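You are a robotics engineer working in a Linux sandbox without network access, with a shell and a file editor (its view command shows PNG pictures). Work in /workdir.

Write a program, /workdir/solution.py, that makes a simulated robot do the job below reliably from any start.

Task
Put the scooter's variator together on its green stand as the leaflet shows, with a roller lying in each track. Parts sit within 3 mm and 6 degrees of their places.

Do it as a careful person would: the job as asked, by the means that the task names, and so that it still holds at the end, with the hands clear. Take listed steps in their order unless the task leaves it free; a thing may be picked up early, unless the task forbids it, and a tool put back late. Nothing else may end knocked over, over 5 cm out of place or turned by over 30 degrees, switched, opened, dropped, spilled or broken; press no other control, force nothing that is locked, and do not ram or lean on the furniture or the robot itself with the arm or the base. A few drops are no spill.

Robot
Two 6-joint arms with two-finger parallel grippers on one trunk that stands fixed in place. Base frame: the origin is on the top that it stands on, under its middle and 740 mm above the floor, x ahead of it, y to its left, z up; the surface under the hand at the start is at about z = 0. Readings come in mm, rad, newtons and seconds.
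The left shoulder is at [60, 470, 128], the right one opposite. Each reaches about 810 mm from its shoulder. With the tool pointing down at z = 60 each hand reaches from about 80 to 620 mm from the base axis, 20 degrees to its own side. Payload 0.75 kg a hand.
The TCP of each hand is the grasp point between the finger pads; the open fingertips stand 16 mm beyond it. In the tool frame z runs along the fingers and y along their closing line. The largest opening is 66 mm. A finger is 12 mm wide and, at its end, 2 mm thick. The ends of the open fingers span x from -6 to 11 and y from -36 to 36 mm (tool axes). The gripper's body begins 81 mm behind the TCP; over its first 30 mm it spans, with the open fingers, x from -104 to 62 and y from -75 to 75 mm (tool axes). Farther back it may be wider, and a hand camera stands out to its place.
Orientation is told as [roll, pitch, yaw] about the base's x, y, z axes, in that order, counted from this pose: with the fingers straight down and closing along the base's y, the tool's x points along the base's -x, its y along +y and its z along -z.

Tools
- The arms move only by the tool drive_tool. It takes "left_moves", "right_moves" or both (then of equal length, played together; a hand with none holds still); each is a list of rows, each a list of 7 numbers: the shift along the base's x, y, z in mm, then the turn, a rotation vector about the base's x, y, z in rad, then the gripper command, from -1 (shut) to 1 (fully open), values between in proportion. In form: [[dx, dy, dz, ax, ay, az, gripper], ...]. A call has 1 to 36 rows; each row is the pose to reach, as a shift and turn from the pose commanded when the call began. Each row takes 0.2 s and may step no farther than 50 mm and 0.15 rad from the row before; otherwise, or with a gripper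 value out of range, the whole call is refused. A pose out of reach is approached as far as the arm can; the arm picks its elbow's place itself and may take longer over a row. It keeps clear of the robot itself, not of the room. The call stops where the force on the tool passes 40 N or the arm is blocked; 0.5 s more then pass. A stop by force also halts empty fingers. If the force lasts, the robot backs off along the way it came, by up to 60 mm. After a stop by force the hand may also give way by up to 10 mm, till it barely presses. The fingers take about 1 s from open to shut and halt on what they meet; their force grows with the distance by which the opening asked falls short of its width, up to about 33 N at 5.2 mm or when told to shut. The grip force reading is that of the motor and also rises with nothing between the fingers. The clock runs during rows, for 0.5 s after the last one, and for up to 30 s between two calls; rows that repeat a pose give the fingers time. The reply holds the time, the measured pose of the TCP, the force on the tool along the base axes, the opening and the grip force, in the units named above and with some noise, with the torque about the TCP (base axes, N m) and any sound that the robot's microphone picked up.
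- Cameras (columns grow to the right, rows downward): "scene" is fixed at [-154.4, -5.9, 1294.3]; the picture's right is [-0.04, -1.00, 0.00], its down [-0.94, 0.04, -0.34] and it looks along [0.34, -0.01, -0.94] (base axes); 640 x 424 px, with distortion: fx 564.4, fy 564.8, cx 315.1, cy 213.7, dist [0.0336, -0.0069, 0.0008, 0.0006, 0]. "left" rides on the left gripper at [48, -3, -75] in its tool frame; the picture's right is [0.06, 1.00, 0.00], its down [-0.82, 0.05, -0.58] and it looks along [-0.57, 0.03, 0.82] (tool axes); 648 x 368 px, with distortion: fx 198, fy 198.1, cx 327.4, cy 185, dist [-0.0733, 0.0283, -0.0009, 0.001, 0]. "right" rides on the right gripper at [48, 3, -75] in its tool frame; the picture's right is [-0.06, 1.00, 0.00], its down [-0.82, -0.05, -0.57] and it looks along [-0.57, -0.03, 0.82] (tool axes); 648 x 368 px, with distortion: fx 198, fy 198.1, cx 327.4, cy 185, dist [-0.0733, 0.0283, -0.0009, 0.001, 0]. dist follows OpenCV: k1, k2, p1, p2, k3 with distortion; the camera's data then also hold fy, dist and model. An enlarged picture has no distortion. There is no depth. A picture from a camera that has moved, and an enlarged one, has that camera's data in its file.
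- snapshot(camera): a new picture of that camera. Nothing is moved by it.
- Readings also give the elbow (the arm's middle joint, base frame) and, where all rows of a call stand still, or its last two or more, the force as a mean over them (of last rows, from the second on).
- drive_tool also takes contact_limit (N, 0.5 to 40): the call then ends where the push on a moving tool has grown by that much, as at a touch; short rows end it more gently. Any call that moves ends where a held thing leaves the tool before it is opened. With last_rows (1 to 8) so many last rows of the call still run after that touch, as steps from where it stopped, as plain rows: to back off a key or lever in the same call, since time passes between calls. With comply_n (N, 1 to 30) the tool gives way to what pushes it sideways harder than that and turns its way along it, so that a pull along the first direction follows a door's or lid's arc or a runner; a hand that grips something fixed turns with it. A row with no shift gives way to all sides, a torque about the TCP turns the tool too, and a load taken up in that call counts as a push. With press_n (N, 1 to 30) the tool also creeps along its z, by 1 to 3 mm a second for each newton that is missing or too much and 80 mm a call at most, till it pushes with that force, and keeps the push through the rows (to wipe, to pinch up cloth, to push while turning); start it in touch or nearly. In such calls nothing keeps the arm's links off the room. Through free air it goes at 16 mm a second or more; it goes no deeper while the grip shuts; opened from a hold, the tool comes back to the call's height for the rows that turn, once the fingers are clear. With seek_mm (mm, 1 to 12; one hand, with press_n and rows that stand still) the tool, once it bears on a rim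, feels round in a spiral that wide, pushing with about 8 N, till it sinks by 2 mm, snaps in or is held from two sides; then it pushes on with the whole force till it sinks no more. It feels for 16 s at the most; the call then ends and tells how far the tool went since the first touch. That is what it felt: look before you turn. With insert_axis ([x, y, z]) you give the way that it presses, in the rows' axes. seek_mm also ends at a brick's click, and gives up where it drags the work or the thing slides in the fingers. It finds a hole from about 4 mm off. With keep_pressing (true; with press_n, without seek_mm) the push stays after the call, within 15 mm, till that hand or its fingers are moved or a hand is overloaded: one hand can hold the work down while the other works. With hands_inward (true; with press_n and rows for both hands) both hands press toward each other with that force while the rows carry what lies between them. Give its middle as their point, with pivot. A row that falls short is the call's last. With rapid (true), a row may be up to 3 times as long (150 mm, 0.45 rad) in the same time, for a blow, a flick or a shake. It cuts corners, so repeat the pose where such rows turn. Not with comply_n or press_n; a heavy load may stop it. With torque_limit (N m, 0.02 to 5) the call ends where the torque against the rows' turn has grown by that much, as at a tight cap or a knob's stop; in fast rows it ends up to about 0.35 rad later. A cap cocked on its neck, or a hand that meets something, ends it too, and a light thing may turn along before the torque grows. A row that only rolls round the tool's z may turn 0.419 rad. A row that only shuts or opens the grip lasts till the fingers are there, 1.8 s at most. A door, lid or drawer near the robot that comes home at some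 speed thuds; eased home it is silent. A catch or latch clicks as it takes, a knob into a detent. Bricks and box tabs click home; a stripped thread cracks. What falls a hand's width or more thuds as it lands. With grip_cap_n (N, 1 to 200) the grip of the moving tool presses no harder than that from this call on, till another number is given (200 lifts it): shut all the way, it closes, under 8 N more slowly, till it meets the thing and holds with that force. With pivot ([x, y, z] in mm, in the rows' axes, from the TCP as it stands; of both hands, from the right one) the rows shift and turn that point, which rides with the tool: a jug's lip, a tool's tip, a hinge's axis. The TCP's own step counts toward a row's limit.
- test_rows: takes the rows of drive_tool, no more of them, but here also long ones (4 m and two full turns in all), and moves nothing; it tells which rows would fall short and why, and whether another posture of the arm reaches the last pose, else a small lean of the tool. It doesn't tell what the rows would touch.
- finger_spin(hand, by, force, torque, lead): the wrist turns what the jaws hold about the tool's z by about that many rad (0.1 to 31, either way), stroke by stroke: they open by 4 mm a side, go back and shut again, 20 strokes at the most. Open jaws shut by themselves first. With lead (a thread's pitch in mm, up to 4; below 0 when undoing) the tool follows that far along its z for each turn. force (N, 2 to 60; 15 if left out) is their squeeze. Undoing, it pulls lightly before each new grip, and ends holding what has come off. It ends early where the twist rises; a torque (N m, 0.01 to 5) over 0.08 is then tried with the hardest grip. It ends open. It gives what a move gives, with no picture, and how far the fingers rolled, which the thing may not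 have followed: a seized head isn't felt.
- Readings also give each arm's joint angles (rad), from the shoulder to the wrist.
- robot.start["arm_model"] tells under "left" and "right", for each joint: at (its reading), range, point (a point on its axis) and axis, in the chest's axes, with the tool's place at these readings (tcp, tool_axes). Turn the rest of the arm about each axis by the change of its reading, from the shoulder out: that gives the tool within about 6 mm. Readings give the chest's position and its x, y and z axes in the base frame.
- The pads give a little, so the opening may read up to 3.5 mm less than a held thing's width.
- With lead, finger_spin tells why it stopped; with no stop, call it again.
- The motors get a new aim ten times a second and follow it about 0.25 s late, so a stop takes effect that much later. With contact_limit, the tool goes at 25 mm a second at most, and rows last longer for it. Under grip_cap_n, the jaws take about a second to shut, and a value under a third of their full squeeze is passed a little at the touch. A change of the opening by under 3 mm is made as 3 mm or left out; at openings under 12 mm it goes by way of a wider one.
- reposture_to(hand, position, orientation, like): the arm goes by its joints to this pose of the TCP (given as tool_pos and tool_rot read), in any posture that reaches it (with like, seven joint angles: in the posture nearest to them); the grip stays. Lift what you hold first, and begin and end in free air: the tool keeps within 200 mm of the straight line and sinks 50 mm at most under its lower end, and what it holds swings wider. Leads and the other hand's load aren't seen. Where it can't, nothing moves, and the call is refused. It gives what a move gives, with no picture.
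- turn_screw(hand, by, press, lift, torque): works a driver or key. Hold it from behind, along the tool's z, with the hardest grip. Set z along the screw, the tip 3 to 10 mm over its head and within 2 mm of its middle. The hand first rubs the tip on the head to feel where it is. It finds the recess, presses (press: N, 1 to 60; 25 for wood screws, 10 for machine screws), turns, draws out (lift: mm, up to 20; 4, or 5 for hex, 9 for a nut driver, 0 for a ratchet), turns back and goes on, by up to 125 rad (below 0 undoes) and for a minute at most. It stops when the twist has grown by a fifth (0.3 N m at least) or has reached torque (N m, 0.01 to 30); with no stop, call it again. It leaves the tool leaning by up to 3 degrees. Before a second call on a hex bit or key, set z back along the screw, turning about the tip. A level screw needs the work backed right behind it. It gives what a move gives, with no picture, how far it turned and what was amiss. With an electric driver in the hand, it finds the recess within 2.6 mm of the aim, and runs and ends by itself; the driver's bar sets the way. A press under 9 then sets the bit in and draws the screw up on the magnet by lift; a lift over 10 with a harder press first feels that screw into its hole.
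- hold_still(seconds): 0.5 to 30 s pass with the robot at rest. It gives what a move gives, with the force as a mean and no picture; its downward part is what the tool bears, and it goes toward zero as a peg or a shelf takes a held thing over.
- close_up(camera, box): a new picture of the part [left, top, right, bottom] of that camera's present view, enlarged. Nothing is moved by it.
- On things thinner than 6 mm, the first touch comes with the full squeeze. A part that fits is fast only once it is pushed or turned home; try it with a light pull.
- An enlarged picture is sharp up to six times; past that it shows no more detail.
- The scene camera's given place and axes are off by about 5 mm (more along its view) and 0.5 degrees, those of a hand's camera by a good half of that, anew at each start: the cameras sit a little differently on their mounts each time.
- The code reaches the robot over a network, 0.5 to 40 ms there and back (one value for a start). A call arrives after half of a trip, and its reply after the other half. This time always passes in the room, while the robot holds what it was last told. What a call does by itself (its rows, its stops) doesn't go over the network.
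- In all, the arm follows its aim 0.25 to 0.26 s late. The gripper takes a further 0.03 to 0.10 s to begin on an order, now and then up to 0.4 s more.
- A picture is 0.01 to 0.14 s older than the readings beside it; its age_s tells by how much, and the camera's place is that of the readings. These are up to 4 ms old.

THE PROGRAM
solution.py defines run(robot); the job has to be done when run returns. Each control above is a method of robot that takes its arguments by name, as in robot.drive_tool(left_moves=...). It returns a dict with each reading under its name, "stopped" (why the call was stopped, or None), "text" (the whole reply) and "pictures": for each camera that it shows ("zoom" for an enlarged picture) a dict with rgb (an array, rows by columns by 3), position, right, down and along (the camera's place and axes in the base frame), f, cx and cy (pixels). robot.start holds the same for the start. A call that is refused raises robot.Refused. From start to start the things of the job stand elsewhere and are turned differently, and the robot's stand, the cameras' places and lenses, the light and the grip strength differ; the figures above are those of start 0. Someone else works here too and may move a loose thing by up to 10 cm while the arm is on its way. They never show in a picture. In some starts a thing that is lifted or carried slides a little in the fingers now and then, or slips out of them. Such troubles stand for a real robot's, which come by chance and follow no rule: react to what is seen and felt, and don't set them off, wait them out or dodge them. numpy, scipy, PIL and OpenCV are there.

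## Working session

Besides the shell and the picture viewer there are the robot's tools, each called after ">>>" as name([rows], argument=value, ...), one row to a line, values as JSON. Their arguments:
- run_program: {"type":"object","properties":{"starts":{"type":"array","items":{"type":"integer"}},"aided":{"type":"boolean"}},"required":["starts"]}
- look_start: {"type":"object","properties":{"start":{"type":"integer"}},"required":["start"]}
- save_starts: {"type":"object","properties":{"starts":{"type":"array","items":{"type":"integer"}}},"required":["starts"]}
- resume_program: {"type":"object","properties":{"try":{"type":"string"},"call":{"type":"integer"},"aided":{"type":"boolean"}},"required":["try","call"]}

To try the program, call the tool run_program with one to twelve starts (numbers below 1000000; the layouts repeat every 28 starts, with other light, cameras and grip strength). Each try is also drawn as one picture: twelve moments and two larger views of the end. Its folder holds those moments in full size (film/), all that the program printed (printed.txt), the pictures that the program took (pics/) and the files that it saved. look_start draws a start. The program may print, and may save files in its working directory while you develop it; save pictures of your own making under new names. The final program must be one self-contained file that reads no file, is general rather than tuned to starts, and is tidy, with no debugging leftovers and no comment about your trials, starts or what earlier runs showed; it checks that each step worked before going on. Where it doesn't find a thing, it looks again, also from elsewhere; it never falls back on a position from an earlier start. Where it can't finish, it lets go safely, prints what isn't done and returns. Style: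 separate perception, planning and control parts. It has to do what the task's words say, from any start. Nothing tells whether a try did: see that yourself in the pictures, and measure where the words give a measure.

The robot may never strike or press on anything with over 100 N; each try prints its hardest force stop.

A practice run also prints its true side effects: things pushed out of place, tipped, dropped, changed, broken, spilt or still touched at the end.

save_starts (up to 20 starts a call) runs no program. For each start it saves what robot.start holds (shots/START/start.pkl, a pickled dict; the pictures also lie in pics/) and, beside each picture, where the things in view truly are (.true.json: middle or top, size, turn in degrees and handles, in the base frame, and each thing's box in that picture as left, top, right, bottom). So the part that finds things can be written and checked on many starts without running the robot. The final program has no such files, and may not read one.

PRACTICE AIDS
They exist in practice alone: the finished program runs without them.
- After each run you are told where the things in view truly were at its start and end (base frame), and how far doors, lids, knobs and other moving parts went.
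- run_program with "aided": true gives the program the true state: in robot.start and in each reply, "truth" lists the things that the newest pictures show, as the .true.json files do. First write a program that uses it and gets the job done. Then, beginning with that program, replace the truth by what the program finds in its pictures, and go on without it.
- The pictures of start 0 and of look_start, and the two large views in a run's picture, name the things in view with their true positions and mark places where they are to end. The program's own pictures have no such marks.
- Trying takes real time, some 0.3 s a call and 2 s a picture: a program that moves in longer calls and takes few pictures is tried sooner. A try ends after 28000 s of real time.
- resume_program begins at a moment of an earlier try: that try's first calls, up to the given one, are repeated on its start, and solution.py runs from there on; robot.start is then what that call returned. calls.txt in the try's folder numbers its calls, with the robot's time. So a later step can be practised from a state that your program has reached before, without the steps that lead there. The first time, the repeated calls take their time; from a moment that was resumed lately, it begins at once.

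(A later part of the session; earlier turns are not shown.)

View /tmp/a.png

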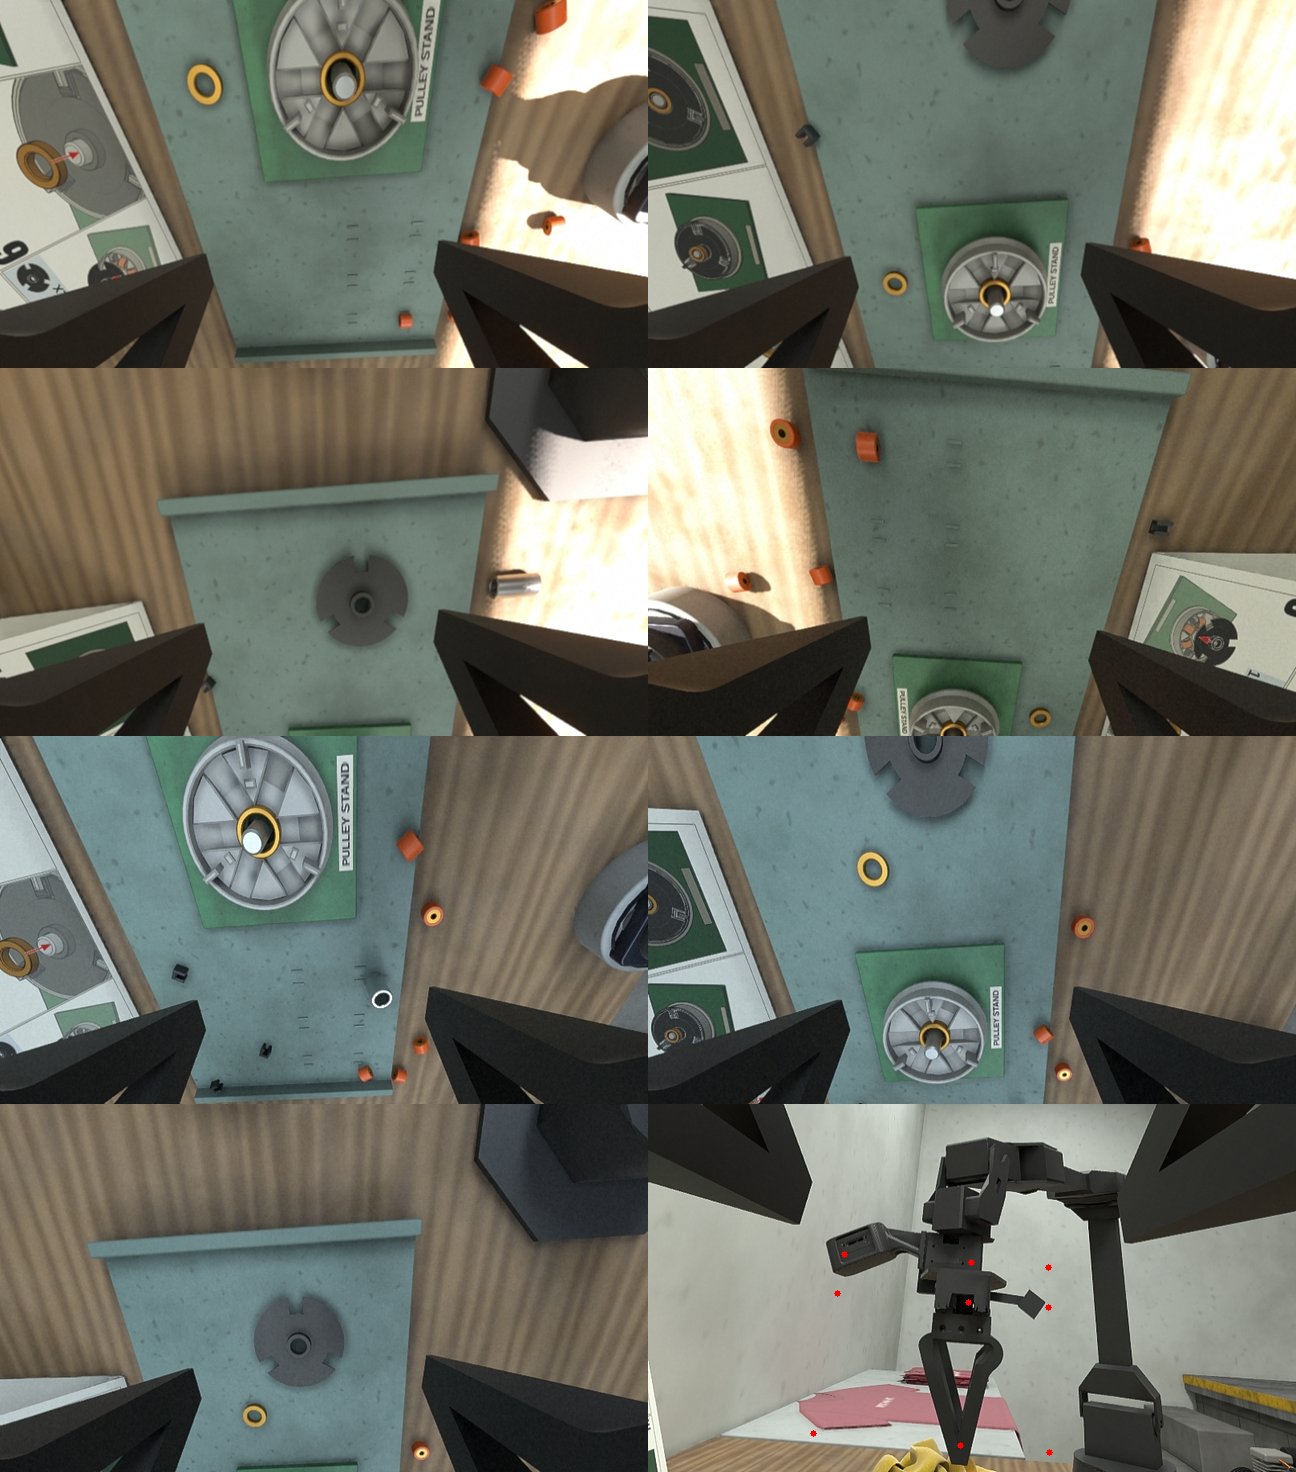

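```bash
cd /workdir; ls; wc -l src/*.py dev/*.py; cat src/0_head.py src/a_geometry.py src/b_shapes.py
```

```text
dev
pics
runs
shots
solution.py
src
start0
    7 src/0_head.py
  144 src/a_geometry.py
   68 src/b_shapes.py
  189 src/c_vision.py
   54 src/d_finders.py
   79 src/e_chain.py
   69 src/f_calibration.py
  139 src/g_arm.py
   32 dev/basic.py
   42 dev/calfit.py
   21 dev/draw.py
   34 dev/dynfit.py
  228 dev/geo.py
   21 dev/kin.py
   22 dev/lib.py
   14 dev/mont.py
   50 dev/pfit.py
   50 dev/pmodel.py
 1263 total
"""Puts a scooter variator together on its stand: boss, six rollers, three slide pieces, ramp plate, collar."""
from collections import namedtuple

import cv2
import numpy as np
from scipy.spatial import ConvexHull
from scipy.spatial.transform import Rotation
# ----------------------------------------------------------------------------------------------
# Geometry: poses (4 x 4, mm) and triangle meshes
# ----------------------------------------------------------------------------------------------

X, Y, Z = np.eye(3)


def rot(vector):
    return Rotation.from_rotvec(vector).as_matrix()


def rot_z(angle):
    return rot(Z * angle)


def rotvec(matrix):
    return Rotation.from_matrix(matrix[:3, :3]).as_rotvec()


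def pose(matrix=np.eye(3), point=(0, 0, 0)):
    result = np.eye(4)
    result[:3, :3], result[:3, 3] = matrix, point
    return result


def shift(x=0., y=0., z=0.):
    return pose(point=(x, y, z))


def inv(a):
    return pose(a[:3, :3].T, -a[:3, :3].T @ a[:3, 3])


def apply(a, points):
    return np.asarray(points, float) @ a[:3, :3].T + a[:3, 3]


def step_pose(step):
    """The pose of a turn (first three numbers) and a shift (last three)."""
    return pose(rot(step[:3]), step[3:6])


def pose_step(a):
    return np.r_[rotvec(a), a[:3, 3]]


def turned(a, matrix):
    """The pose turned about its own origin, by a turn given in the outer axes."""
    return pose(matrix @ a[:3, :3], a[:3, 3])


def unit(v):
    return v / np.maximum(np.linalg.norm(v, axis=-1, keepdims=True), 1e-12)


def swing(a, b):
    """The shortest turn that takes direction a to direction b."""
    axis = np.cross(a, b)
    return rot(unit(axis) * np.arctan2(np.linalg.norm(axis), np.dot(a, b)))


def angle_between(a, b):
    return np.arctan2(np.linalg.norm(np.cross(a, b)), np.dot(a, b))


def heading(v):
    return np.arctan2(v[1], v[0])


def wrap(angle):
    return (angle + np.pi) % (2 * np.pi) - np.pi


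def orthonormal(matrix):
    u, _, vt = np.linalg.svd(matrix)
    return u @ vt


class Mesh:
    """Triangles and the edges between them; `seam` tells edges where solids merge unseen."""

    def __init__(self, solids, seam=None):
        starts = np.cumsum([0] + [len(v) for v, _ in solids])
        self.vertices = np.vstack([v for v, _ in solids]).astype(float)
        self.faces = np.vstack([f + s for (_, f), s in zip(solids, starts)])
        a, b, c = self.vertices[self.faces].transpose(1, 0, 2)
        self.normals = unit(np.cross(b - a, c - a))
        sides = {}
        for k, (p, q, r) in enumerate(self.faces.tolist()):
            for i, j in ((p, q), (q, r), (r, p)):
                sides.setdefault((min(i, j), max(i, j)), []).append(k)
        shared = {e: f for e, f in sides.items() if len(f) == 2}
        edges, pairs = np.array(list(shared)), np.array(list(shared.values()))
        bend = np.einsum('ij,ij->i', *self.normals[pairs.T])
        keep = bend < 0.9999
        if seam:
            keep &= ~seam(self.vertices[edges].mean(1))
        self.edges, self.pairs, self.sharp = edges[keep], pairs[keep], bend[keep] < 0.94
        self.radius = np.linalg.norm(self.vertices, axis=1).max()


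def lathe(profile, n=48, arc=None):
    """Turns an anticlockwise (radius, height) outline about z; arc(radius) may limit the sweep."""
    columns = n + 1 if arc else n
    vertices, faces = [], []
    for i, (r, z) in enumerate(profile):
        angles = np.linspace(*(arc(r) if arc else (0, 2 * np.pi)), n + 1)[:columns]
        vertices += [[r * np.cos(a), r * np.sin(a), z] for a in angles]
        j = (i + 1) % len(profile)
        for k in range(n):
            m = (k + 1) % columns
            if r > 0:
                faces.append([i * columns + k, i * columns + m, j * columns + m])
            if profile[j][0] > 0:
                faces.append([i * columns + k, j * columns + m, j * columns + k])
    if arc:
        for i in range(1, len(profile) - 1):
            faces += [[0, i * columns, (i + 1) * columns], [n, (i + 1) * columns + n, i * columns + n]]
    return np.array(vertices), np.array(faces)


def tube(outer, inner, length, outer_bevel, inner_bevel):
    h, a, b = length / 2, outer_bevel, inner_bevel
    return lathe([(inner + b, -h), (outer - a, -h), (outer, a - h), (outer, h - a),
                  (outer - a, h), (inner + b, h), (inner, h - b), (inner, b - h)], 40)


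def convex(points, turn=0.):
    points = np.array(points, float)
    hull = ConvexHull(points)
    faces = hull.simplices.copy()
    a, b, c = points[faces].transpose(1, 0, 2)
    flipped = np.einsum('ij,ij->i', np.cross(b - a, c - a), hull.equations[:, :3]) < 0
    faces[flipped] = faces[flipped, ::-1]
    return points @ rot_z(turn).T, faces


def block(xs, ys, zs, bevel=0., turn=0.):
    """A box whose top edges may be bevelled."""
    points = [[x, y, z] for x in xs for y in ys for z in (zs[0], zs[1] - bevel)]
    if bevel:
        points += [[x, y, zs[1]] for x in (xs[0] + bevel, xs[1] - bevel)
                   for y in (ys[0] + bevel, ys[1] - bevel)]
    return convex(points, turn)
# ----------------------------------------------------------------------------------------------
# Shapes of the things. The pulley's frame lies on the table under its shaft, x away from the label.
# ----------------------------------------------------------------------------------------------

BOARD_TOP = 9.2
TRACK_ANGLES = np.radians(np.arange(0, 360, 60))
RIB_ANGLES = np.radians([30, 150, 270])
SHAFT_TOP, RIB_TOP, WEDGE_TOP, TRACK_FLOOR = 84.2, 73.3, 54.2, 45.2


def pulley_mesh():
    solids = [block((-69.6, 69.6), (-74.6, 74.6), (BOARD_TOP, 19.1)),
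              block((-66.6, -55.55), (-35, 35), (18, 19.25)),
              lathe([(20, 28), (51.02, 38.75), (51.02, 42.25), (47, 45.3), (47, 64.65), (46.4, 65.25),
                     (44.75, 65.25), (43.75, 64.25), (43.75, 37), (20, 37)]),
              lathe([(10.77, 30), (15, 30), (15, 54.25), (14, 55.25), (11.77, 55.25), (10.77, 54.25)], 32),
              lathe([(0, 19), (7, 19), (7, SHAFT_TOP - 1.5), (5.5, SHAFT_TOP), (0, SHAFT_TOP)], 32)]
    for angle in RIB_ANGLES:
        solids.append(block((34, 46), (-2, 2), (53, RIB_TOP), 1.4, angle))
        solids.append(block((24, 28.8), (-3.5, 3.5), (53, 58.25), 1.2, angle))
    for angle in TRACK_ANGLES:
        wedge = [[44.2, 0, 37], [44.2, 0, WEDGE_TOP]]
        for tip, z in ((14.75, 37), (14.75, WEDGE_TOP - 1.2), (17.15, WEDGE_TOP)):
            wedge += [[tip, 0, z]] + [[40.6, s * (40.6 - tip) * np.tan(np.pi / 6), z] for s in (-1, 1)]
        solids.append(convex(wedge, angle + np.pi / 6))
        floor = ((27.1, 36), (27.1, TRACK_FLOOR), (44.2, 53.25), (44.2, 36))
        solids.append(convex([[x, y, z] for y in (-7.36, 7.36) for x, z in floor], angle))
        solids.append(block((11, 27.1), (-7.36, 7.36), (36, TRACK_FLOOR), 0, angle))
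    return Mesh(solids)


def slide_mesh():
    """A U that opens along +x, with bevels on top."""
    back = block((-6.05, -1.8), (-5.55, 5.55), (-7.4, 7.4), 1.2)
    legs = [block((-3.1, 6.05), ys, (-7.4, 7.4), 1.2) for ys in ((-5.55, -2.35), (2.35, 5.55))]

    def seam(p):
        return (np.abs(p[:, 0] + 2.45) < 0.7) & (np.abs(p[:, 1]) > 2) & (p[:, 2] < 6.5)
    return Mesh([back, *legs], seam)


def plate_mesh():
    """The origin lies in the underside; the notches are at the ribs' angles."""
    def sweep(start):
        return lambda r: (start + np.arcsin(6.35 / r), start + 2 * np.pi / 3 - np.arcsin(6.35 / r))

    def seam(p):
        from_notch = np.abs(wrap(3 * (np.arctan2(p[:, 1], p[:, 0]) - RIB_ANGLES[0]))) / 3
        return (np.abs(np.hypot(p[:, 0], p[:, 1]) - 28) < 0.5) & (from_notch > 0.22)
    disc = lathe([(7.3, 0), (28.2, 0), (28.2, 2.45), (11.45, 2.45), (11.45, 10.1), (11.05, 10.5), (7.3, 10.5)])
    wings = [lathe([(27.9, 0), (42.5, 0), (42.5, 2.45), (27.9, 2.45)], 16, sweep(a)) for a in RIB_ANGLES]
    return Mesh([disc, *wings], seam)


def finger_mesh(opening):
    """Both fingers in the hand's frame: the tool's axes, with the origin midway between the tips."""
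    def section(side, back):
        return [[x, side * (opening / 2 + y), -back] for x in (-5 - 0.367 * back, 5 + 0.226 * back)
                for y in (-0.14 + 0.103 * back, 1.5 + 0.366 * back)]
    return Mesh([convex(section(side, 0) + section(side, 60)) for side in (-1, 1)])


PULLEY = pulley_mesh()
MESHES = {'boss': Mesh([tube(10.5, 7.25, 38, 0.8, 0.8)]),
          'roller': Mesh([tube(9, 6.3, 14, 0.7, 0.01), tube(6.3, 3.3, 14, 0.01, 0.01)]),
          'slide': slide_mesh(),
          'plate': plate_mesh(),
          'collar': Mesh([tube(12.5, 7.25, 8, 0.4, 0.8)])}
```

```bash
cd /workdir; cat src/c_vision.py src/d_finders.py
```

```text
# ----------------------------------------------------------------------------------------------
# Perception: fitting a known shape to the edges in a picture
# ----------------------------------------------------------------------------------------------

class View:
    """A picture with its lens, the camera's `pose`, and the `covers` (camera frame) that hide things."""

    def __init__(self, picture):
        self.rgb = np.asarray(picture['rgb'])
        self.f = np.array([picture['f'], picture.get('fy', picture['f'])], float)
        self.centre = np.array([picture['cx'], picture['cy']], float)
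        self.dist = np.array(picture.get('dist', np.zeros(5)), float)
        axes = np.array([picture[k] for k in ('right', 'down', 'along')]).T
        self.pose = pose(orthonormal(axes), picture['position'])
        self.size = np.array(self.rgb.shape[1::-1])
        self.smooth = cv2.GaussianBlur(np.sqrt(self.rgb.astype(np.float32) + 8) * 16, (0, 0), 0.8)
        self.maps, self.covers = {}, []

    def project(self, points):
        points = np.asarray(points, float)
        x, y = np.moveaxis(points[..., :2] / np.maximum(points[..., 2:], 1e-3), -1, 0)
        k1, k2, p1, p2, _ = self.dist
        r2 = x * x + y * y
        gain = 1 + k1 * r2 + k2 * r2 * r2
        return np.stack([x * gain + 2 * p1 * x * y + p2 * (r2 + 2 * x * x),
                         y * gain + p1 * (r2 + 2 * y * y) + 2 * p2 * x * y], -1) * self.f + self.centre

    def rays(self, pixels):
        matrix = np.array([[self.f[0], 0, self.centre[0]], [0, self.f[1], self.centre[1]], [0, 0, 1]])
        flat = cv2.undistortPoints(np.array(pixels, float).reshape(-1, 1, 2), matrix, self.dist)[:, 0]
        return unit(np.c_[flat, np.ones(len(flat))])

    def pixels_of(self, points):
        return self.project(apply(inv(self.pose), points))

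    def points_at(self, pixels, height):
        """Where the rays through these pixels meet a level plane."""
        rays = self.rays(pixels) @ self.pose[:3, :3].T
        return self.pose[:3, 3] + rays * ((height - self.pose[2, 3]) / np.minimum(rays[:, 2], -1e-3))[:, None]

    def inside(self, pixels, margin=3):
        return np.all((pixels >= margin) & (pixels <= self.size - 1 - margin), axis=-1)

    def sample(self, pixels, image=None):
        grid = np.asarray(pixels, np.float32)
        flat = grid.reshape(len(grid), -1, 2)
        image = self.smooth if image is None else image
        values = cv2.remap(image, flat, None, cv2.INTER_LINEAR, borderMode=cv2.BORDER_REPLICATE)
        return values.reshape(grid.shape[:-1] + image.shape[2:])

    def direction_maps(self, step):
        """How clearly an edge of each of eight directions runs near each cell of a coarser grid."""
        if step not in self.maps:
            dx, dy = (cv2.Sobel(self.smooth, cv2.CV_32F, *d) / 8 for d in ((1, 0), (0, 1)))
            xx, yy, xy = (dx * dx).sum(2), (dy * dy).sum(2), (dx * dy).sum(2)
            strength = np.clip((np.sqrt(xx + yy) - 1.2) / 5, 0, 1)
            norm = np.hypot(xx - yy, 2 * xy) + 1e-6
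            self.maps[step] = []
            for angle in np.arange(8) * np.pi / 4:
                agreement = np.maximum(((xx - yy) * np.cos(angle) + 2 * xy * np.sin(angle)) / norm, 0) ** 2
                spread = cv2.dilate((strength * agreement).astype(np.float32), np.ones((step | 1,) * 2, np.uint8))
                self.maps[step].append(cv2.GaussianBlur(spread, (0, 0), step / 2)[::step, ::step])
        return self.maps[step]


def hidden(points, bodies, slack=0.35):
    """Which points (camera frame) lie behind any of the (mesh, pose) bodies."""
    result = np.zeros(len(points), bool)
    distance = np.linalg.norm(points, axis=1)
    rays = points / distance[:, None]
    for mesh, place in bodies:
        along = rays @ place[:3, 3]
        near = np.nonzero(~result & (place[:3, 3] @ place[:3, 3] - along ** 2 < mesh.radius ** 2))[0]
        if not len(near):
            continue
        a, b, c = apply(place, mesh.vertices)[mesh.faces].transpose(1, 0, 2)
        normals = mesh.normals @ place[:3, :3].T
        offset = np.einsum('ij,ij->i', normals, a)
        a, b, c, normals, offset = (v[offset < 0] for v in (a, b, c, normals, offset))
        within = np.ones((len(near), len(a)), bool)
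        for p, q in ((a, b), (b, c), (c, a)):
            within &= rays[near].astype(np.float32) @ unit(np.cross(p, q)).T.astype(np.float32) <= 1e-6
        i, j = np.nonzero(within)
        i = near[i]
        depth = offset[j] / np.minimum(np.einsum('ij,ij->i', rays[i], normals[j]), -1e-9)
        result[i[(depth > 0) & (depth < distance[i] - slack)]] = True
    return result


def edge_samples(view, mesh, place, covers=(), count=400, outline_only=False):
    """Points on the mesh's visible edges and the edges' directions there, in the mesh's frame."""
    vertices = apply(place, mesh.vertices)
    facing = np.einsum('ij,ij->i', mesh.normals @ place[:3, :3].T, vertices[mesh.faces[:, 0]]) < 0
    first, second = facing[mesh.pairs.T]
    wanted = (first != second) | (mesh.sharp & first & (not outline_only))
    edges = mesh.edges[wanted & np.all(vertices[mesh.edges, 2] > 5, axis=1)]
    lengths = np.linalg.norm(np.diff(unit(vertices[edges]), axis=1)[:, 0], axis=1) * view.f[0]
    total = np.cumsum(lengths)
    if not len(total):
        return np.zeros((0, 3)), np.zeros((0, 3))
    marks = np.arange(1, total[-1], max(2., total[-1] / (3 * count)))
    k = np.searchsorted(total, marks)
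    a, b = mesh.vertices[edges[k].T]
    points = b + (a - b) * ((total[k] - marks) / np.maximum(lengths[k], 1e-9))[:, None]
    seen = apply(place, points)
    keep = np.nonzero(view.inside(view.project(seen)))[0]
    keep = keep[~hidden(seen[keep], [*covers, (mesh, place)])]
    return points[keep], unit(b - a)[keep]


def image_normals(view, place, points, tangents):
    pixels = view.project(apply(place, points))
    along = unit(view.project(apply(place, points + 0.05 * tangents)) - pixels)
    return pixels, along[:, ::-1] * [1, -1]


def nearest_edges(view, pixels, normals, reach, full=8.):
    """For each sample the offset along its normal to the likeliest edge, and that edge's weight."""
    line = pixels[:, None] + np.arange(-reach - 2, reach + 3)[:, None] * normals[:, None]
    along = (normals[:, ::-1] * [1, -1])[:, None]
    colours = sum(view.sample(line + t * along) for t in (-2, 0, 2)) / 3
    change = np.linalg.norm(colours[:, 2:] - colours[:, :-2], axis=2) / 2
    left, middle, right = change[:, :-2], change[:, 1:-1], change[:, 2:]
    peak = (middle > left) & (middle >= right) & (middle > 1.6)
    fraction = 0.5 * (left - right) / np.minimum(left - 2 * middle + right, -1e-6)
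    offsets = np.arange(-reach, reach + 1) + np.clip(fraction, -0.5, 0.5)
    weights = np.minimum(middle * peak / full, 1)
    best = np.arange(len(pixels)), np.argmax(weights * np.exp(-2 * (offsets / reach) ** 2), axis=1)
    return offsets[best], weights[best]


def search_shift(view, mesh, place, radius, covers=(), step=3, centre=(0, 0, 0), samples=None):
    """Swings the pose about the camera, by up to `radius` pixels, to where its edges fit best."""
    points, tangents = samples or edge_samples(view, mesh, place, covers, 120)
    if len(points) < 12:
        return place, 0.
    pixels, normals = image_normals(view, place, points, tangents)
    maps, n = view.direction_maps(step), int(radius // step)
    bins = np.round(np.arctan2(normals[:, 1], normals[:, 0]) * 8 / np.pi).astype(int) % 8
    total = np.zeros((2 * n + 1, 2 * n + 1), np.float32)
    height, width = maps[0].shape
    for (x, y), b in zip(np.round(pixels / step).astype(int).tolist(), bins):
        x0, x1, y0, y1 = max(x - n, 0), min(x + n + 1, width), max(y - n, 0), min(y + n + 1, height)
        if x0 < x1 and y0 < y1:
            total[y0 - y + n:y1 - y + n, x0 - x + n:x1 - x + n] += maps[b][y0:y1, x0:x1]
    y, x = np.unravel_index(total.argmax(), total.shape)
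    middle = apply(place, centre)
    aim = view.rays([view.project(middle) + np.array([x - n, y - n]) * step])[0]
    return pose(swing(middle, aim)) @ place, float(total.max()) / len(points)


Fit = namedtuple('Fit', 'pose score count')


def fit_shape(view, mesh, place, spread, covers=(), reaches=(8, 6, 5, 4, 3, 3), expected=None,
              count=400, outline_only=False):
    """Refines a pose (camera frame) on the picture's edges.

    `spread` is the covariance of the step (turn, shift; own frame) from the `expected` pose.
    The score is the share of the shape's visible edges that the picture confirms.
    """
    expected = place if expected is None else expected
    prior = np.linalg.inv(spread)
    full = 20. if outline_only else 8.
    for k, reach in enumerate(reaches):
        if k % 3 == 0:
            points, tangents = edge_samples(view, mesh, place, covers, count, outline_only)
            if len(points) < 12:
                return Fit(place, 0., len(points))
        pixels, normals = image_normals(view, place, points, tangents)
        offsets, weights = nearest_edges(view, pixels, normals, reach, full)
        slope = np.stack([np.sum((view.project(apply(place, points + 1e-3 * e)) - pixels) * normals, 1)
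                          for e in np.eye(3)], 1) / 1e-3
        jacobian = np.c_[np.cross(points, slope), slope]
        pull = prior @ pose_step(inv(expected) @ place)
        step = np.zeros(6)
        for _ in range(3):
            weighted = jacobian.T * weights / (1 + ((offsets - jacobian @ step) / (0.3 * reach)) ** 2)
            step = np.linalg.solve(weighted @ jacobian + prior, weighted @ offsets - pull)
        place = place @ step_pose(step)
    agreement = np.exp(-0.5 * ((offsets - jacobian @ step) / 0.8) ** 2)
    return Fit(place, float(np.mean(np.minimum(2.5 * weights, 1) * agreement)), len(points))


def spread_of(turn_degrees, shift_mm, axes=np.eye(3)):
    """A covariance for `fit_shape` from deviations along the given axes (columns, own frame)."""
    sigma = np.r_[np.radians(turn_degrees) * np.ones(3), shift_mm * np.ones(3)]
    both = np.kron(np.eye(2), axes)
    return both @ np.diag(sigma ** 2) @ both.T
# ----------------------------------------------------------------------------------------------
# Perception: finding the fingers, the pulley and the parts. Poses are in the frame of `view.pose`.
# ----------------------------------------------------------------------------------------------

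def match(view, mesh, place, spread, search=0., others=(), centre=(0, 0, 0), **options):
    """Fits a shape that is expected at `place`, first looking for it up to `search` mm around."""
    to_camera = inv(view.pose)
    covers = view.covers + [(shape, to_camera @ at) for shape, at in others]
    start = expected = to_camera @ place
    if search:
        radius = search * view.f[0] / max(apply(expected, centre)[2], 20)
        start, _ = search_shift(view, mesh, expected, radius, covers, centre=centre)
        start = pose(expected[:3, :3], apply(start, centre) - expected[:3, :3] @ centre)
    fit = fit_shape(view, mesh, start, spread, covers, expected=expected, **options)
    return fit._replace(pose=view.pose @ fit.pose)


def find_fingers(view, expected, width):
    """The hand's pose in the camera's frame, from the outline of the open fingers."""
    mesh = finger_mesh(width)
    fits = []
    for depth in np.arange(-9, 10, 3):
        start = shift(z=depth) @ expected
        samples = edge_samples(view, mesh, start, count=100, outline_only=True)
        start, _ = search_shift(view, mesh, start, 0.1 * view.f[0], samples=samples)
        fits.append(fit_shape(view, mesh, pose(expected[:3, :3], start[:3, 3]), spread_of(0.3, 5), expected=expected,
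                              reaches=(16, 12, 8, 6, 4, 4, 3, 3, 3), outline_only=True))
    return max(fits, key=lambda fit: fit.score)


def find_stand(view):
    """The middle of the greenest patch of the stand's size on the work top."""
    cell = 4.
    xs, ys = np.meshgrid(np.arange(120, 480, cell), np.arange(-400, 400, cell), indexing='ij')
    grid = np.stack([xs, ys, np.full_like(xs, 19)], -1)
    pixels = view.pixels_of(grid)
    red, green, blue = np.moveaxis(np.log(view.sample(pixels)), -1, 0)
    greenness = np.clip(green - (red + blue) / 2, 0, 0.25) * view.inside(pixels)
    radius = np.hypot(*np.mgrid[-20:21, -20:21]) * cell
    ring = (((radius > 50) & (radius < 75)) - 1.5 * (radius < 35)).astype(np.float32)
    response = cv2.filter2D(greenness.astype(np.float32), -1, ring, borderType=cv2.BORDER_CONSTANT)
    return grid[np.unravel_index(response.argmax(), response.shape)] * [1, 1, 0]


def find_pulley(view, place, turns=(0,)):
    """The pulley's pose, looked for round a rough place and at each of these turns."""
    centre, to_camera = np.array([0, 0, 50.]), inv(view.pose)
    radius = 35 * view.f[0] / apply(to_camera @ place, centre)[2]
    found = sorted((search_shift(view, PULLEY, to_camera @ place @ pose(rot_z(turn)), radius, view.covers, 5, centre)
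                    for turn in turns), key=lambda pair: -pair[1])
    fits = [fit_shape(view, PULLEY, start, spread_of(6, 20), view.covers, (14, 10, 8, 6, 5, 4, 3, 3, 3))
            for start, _ in found[:5]]
    best = max(fits, key=lambda fit: fit.score)
    return best._replace(pose=view.pose @ best.pose)
```

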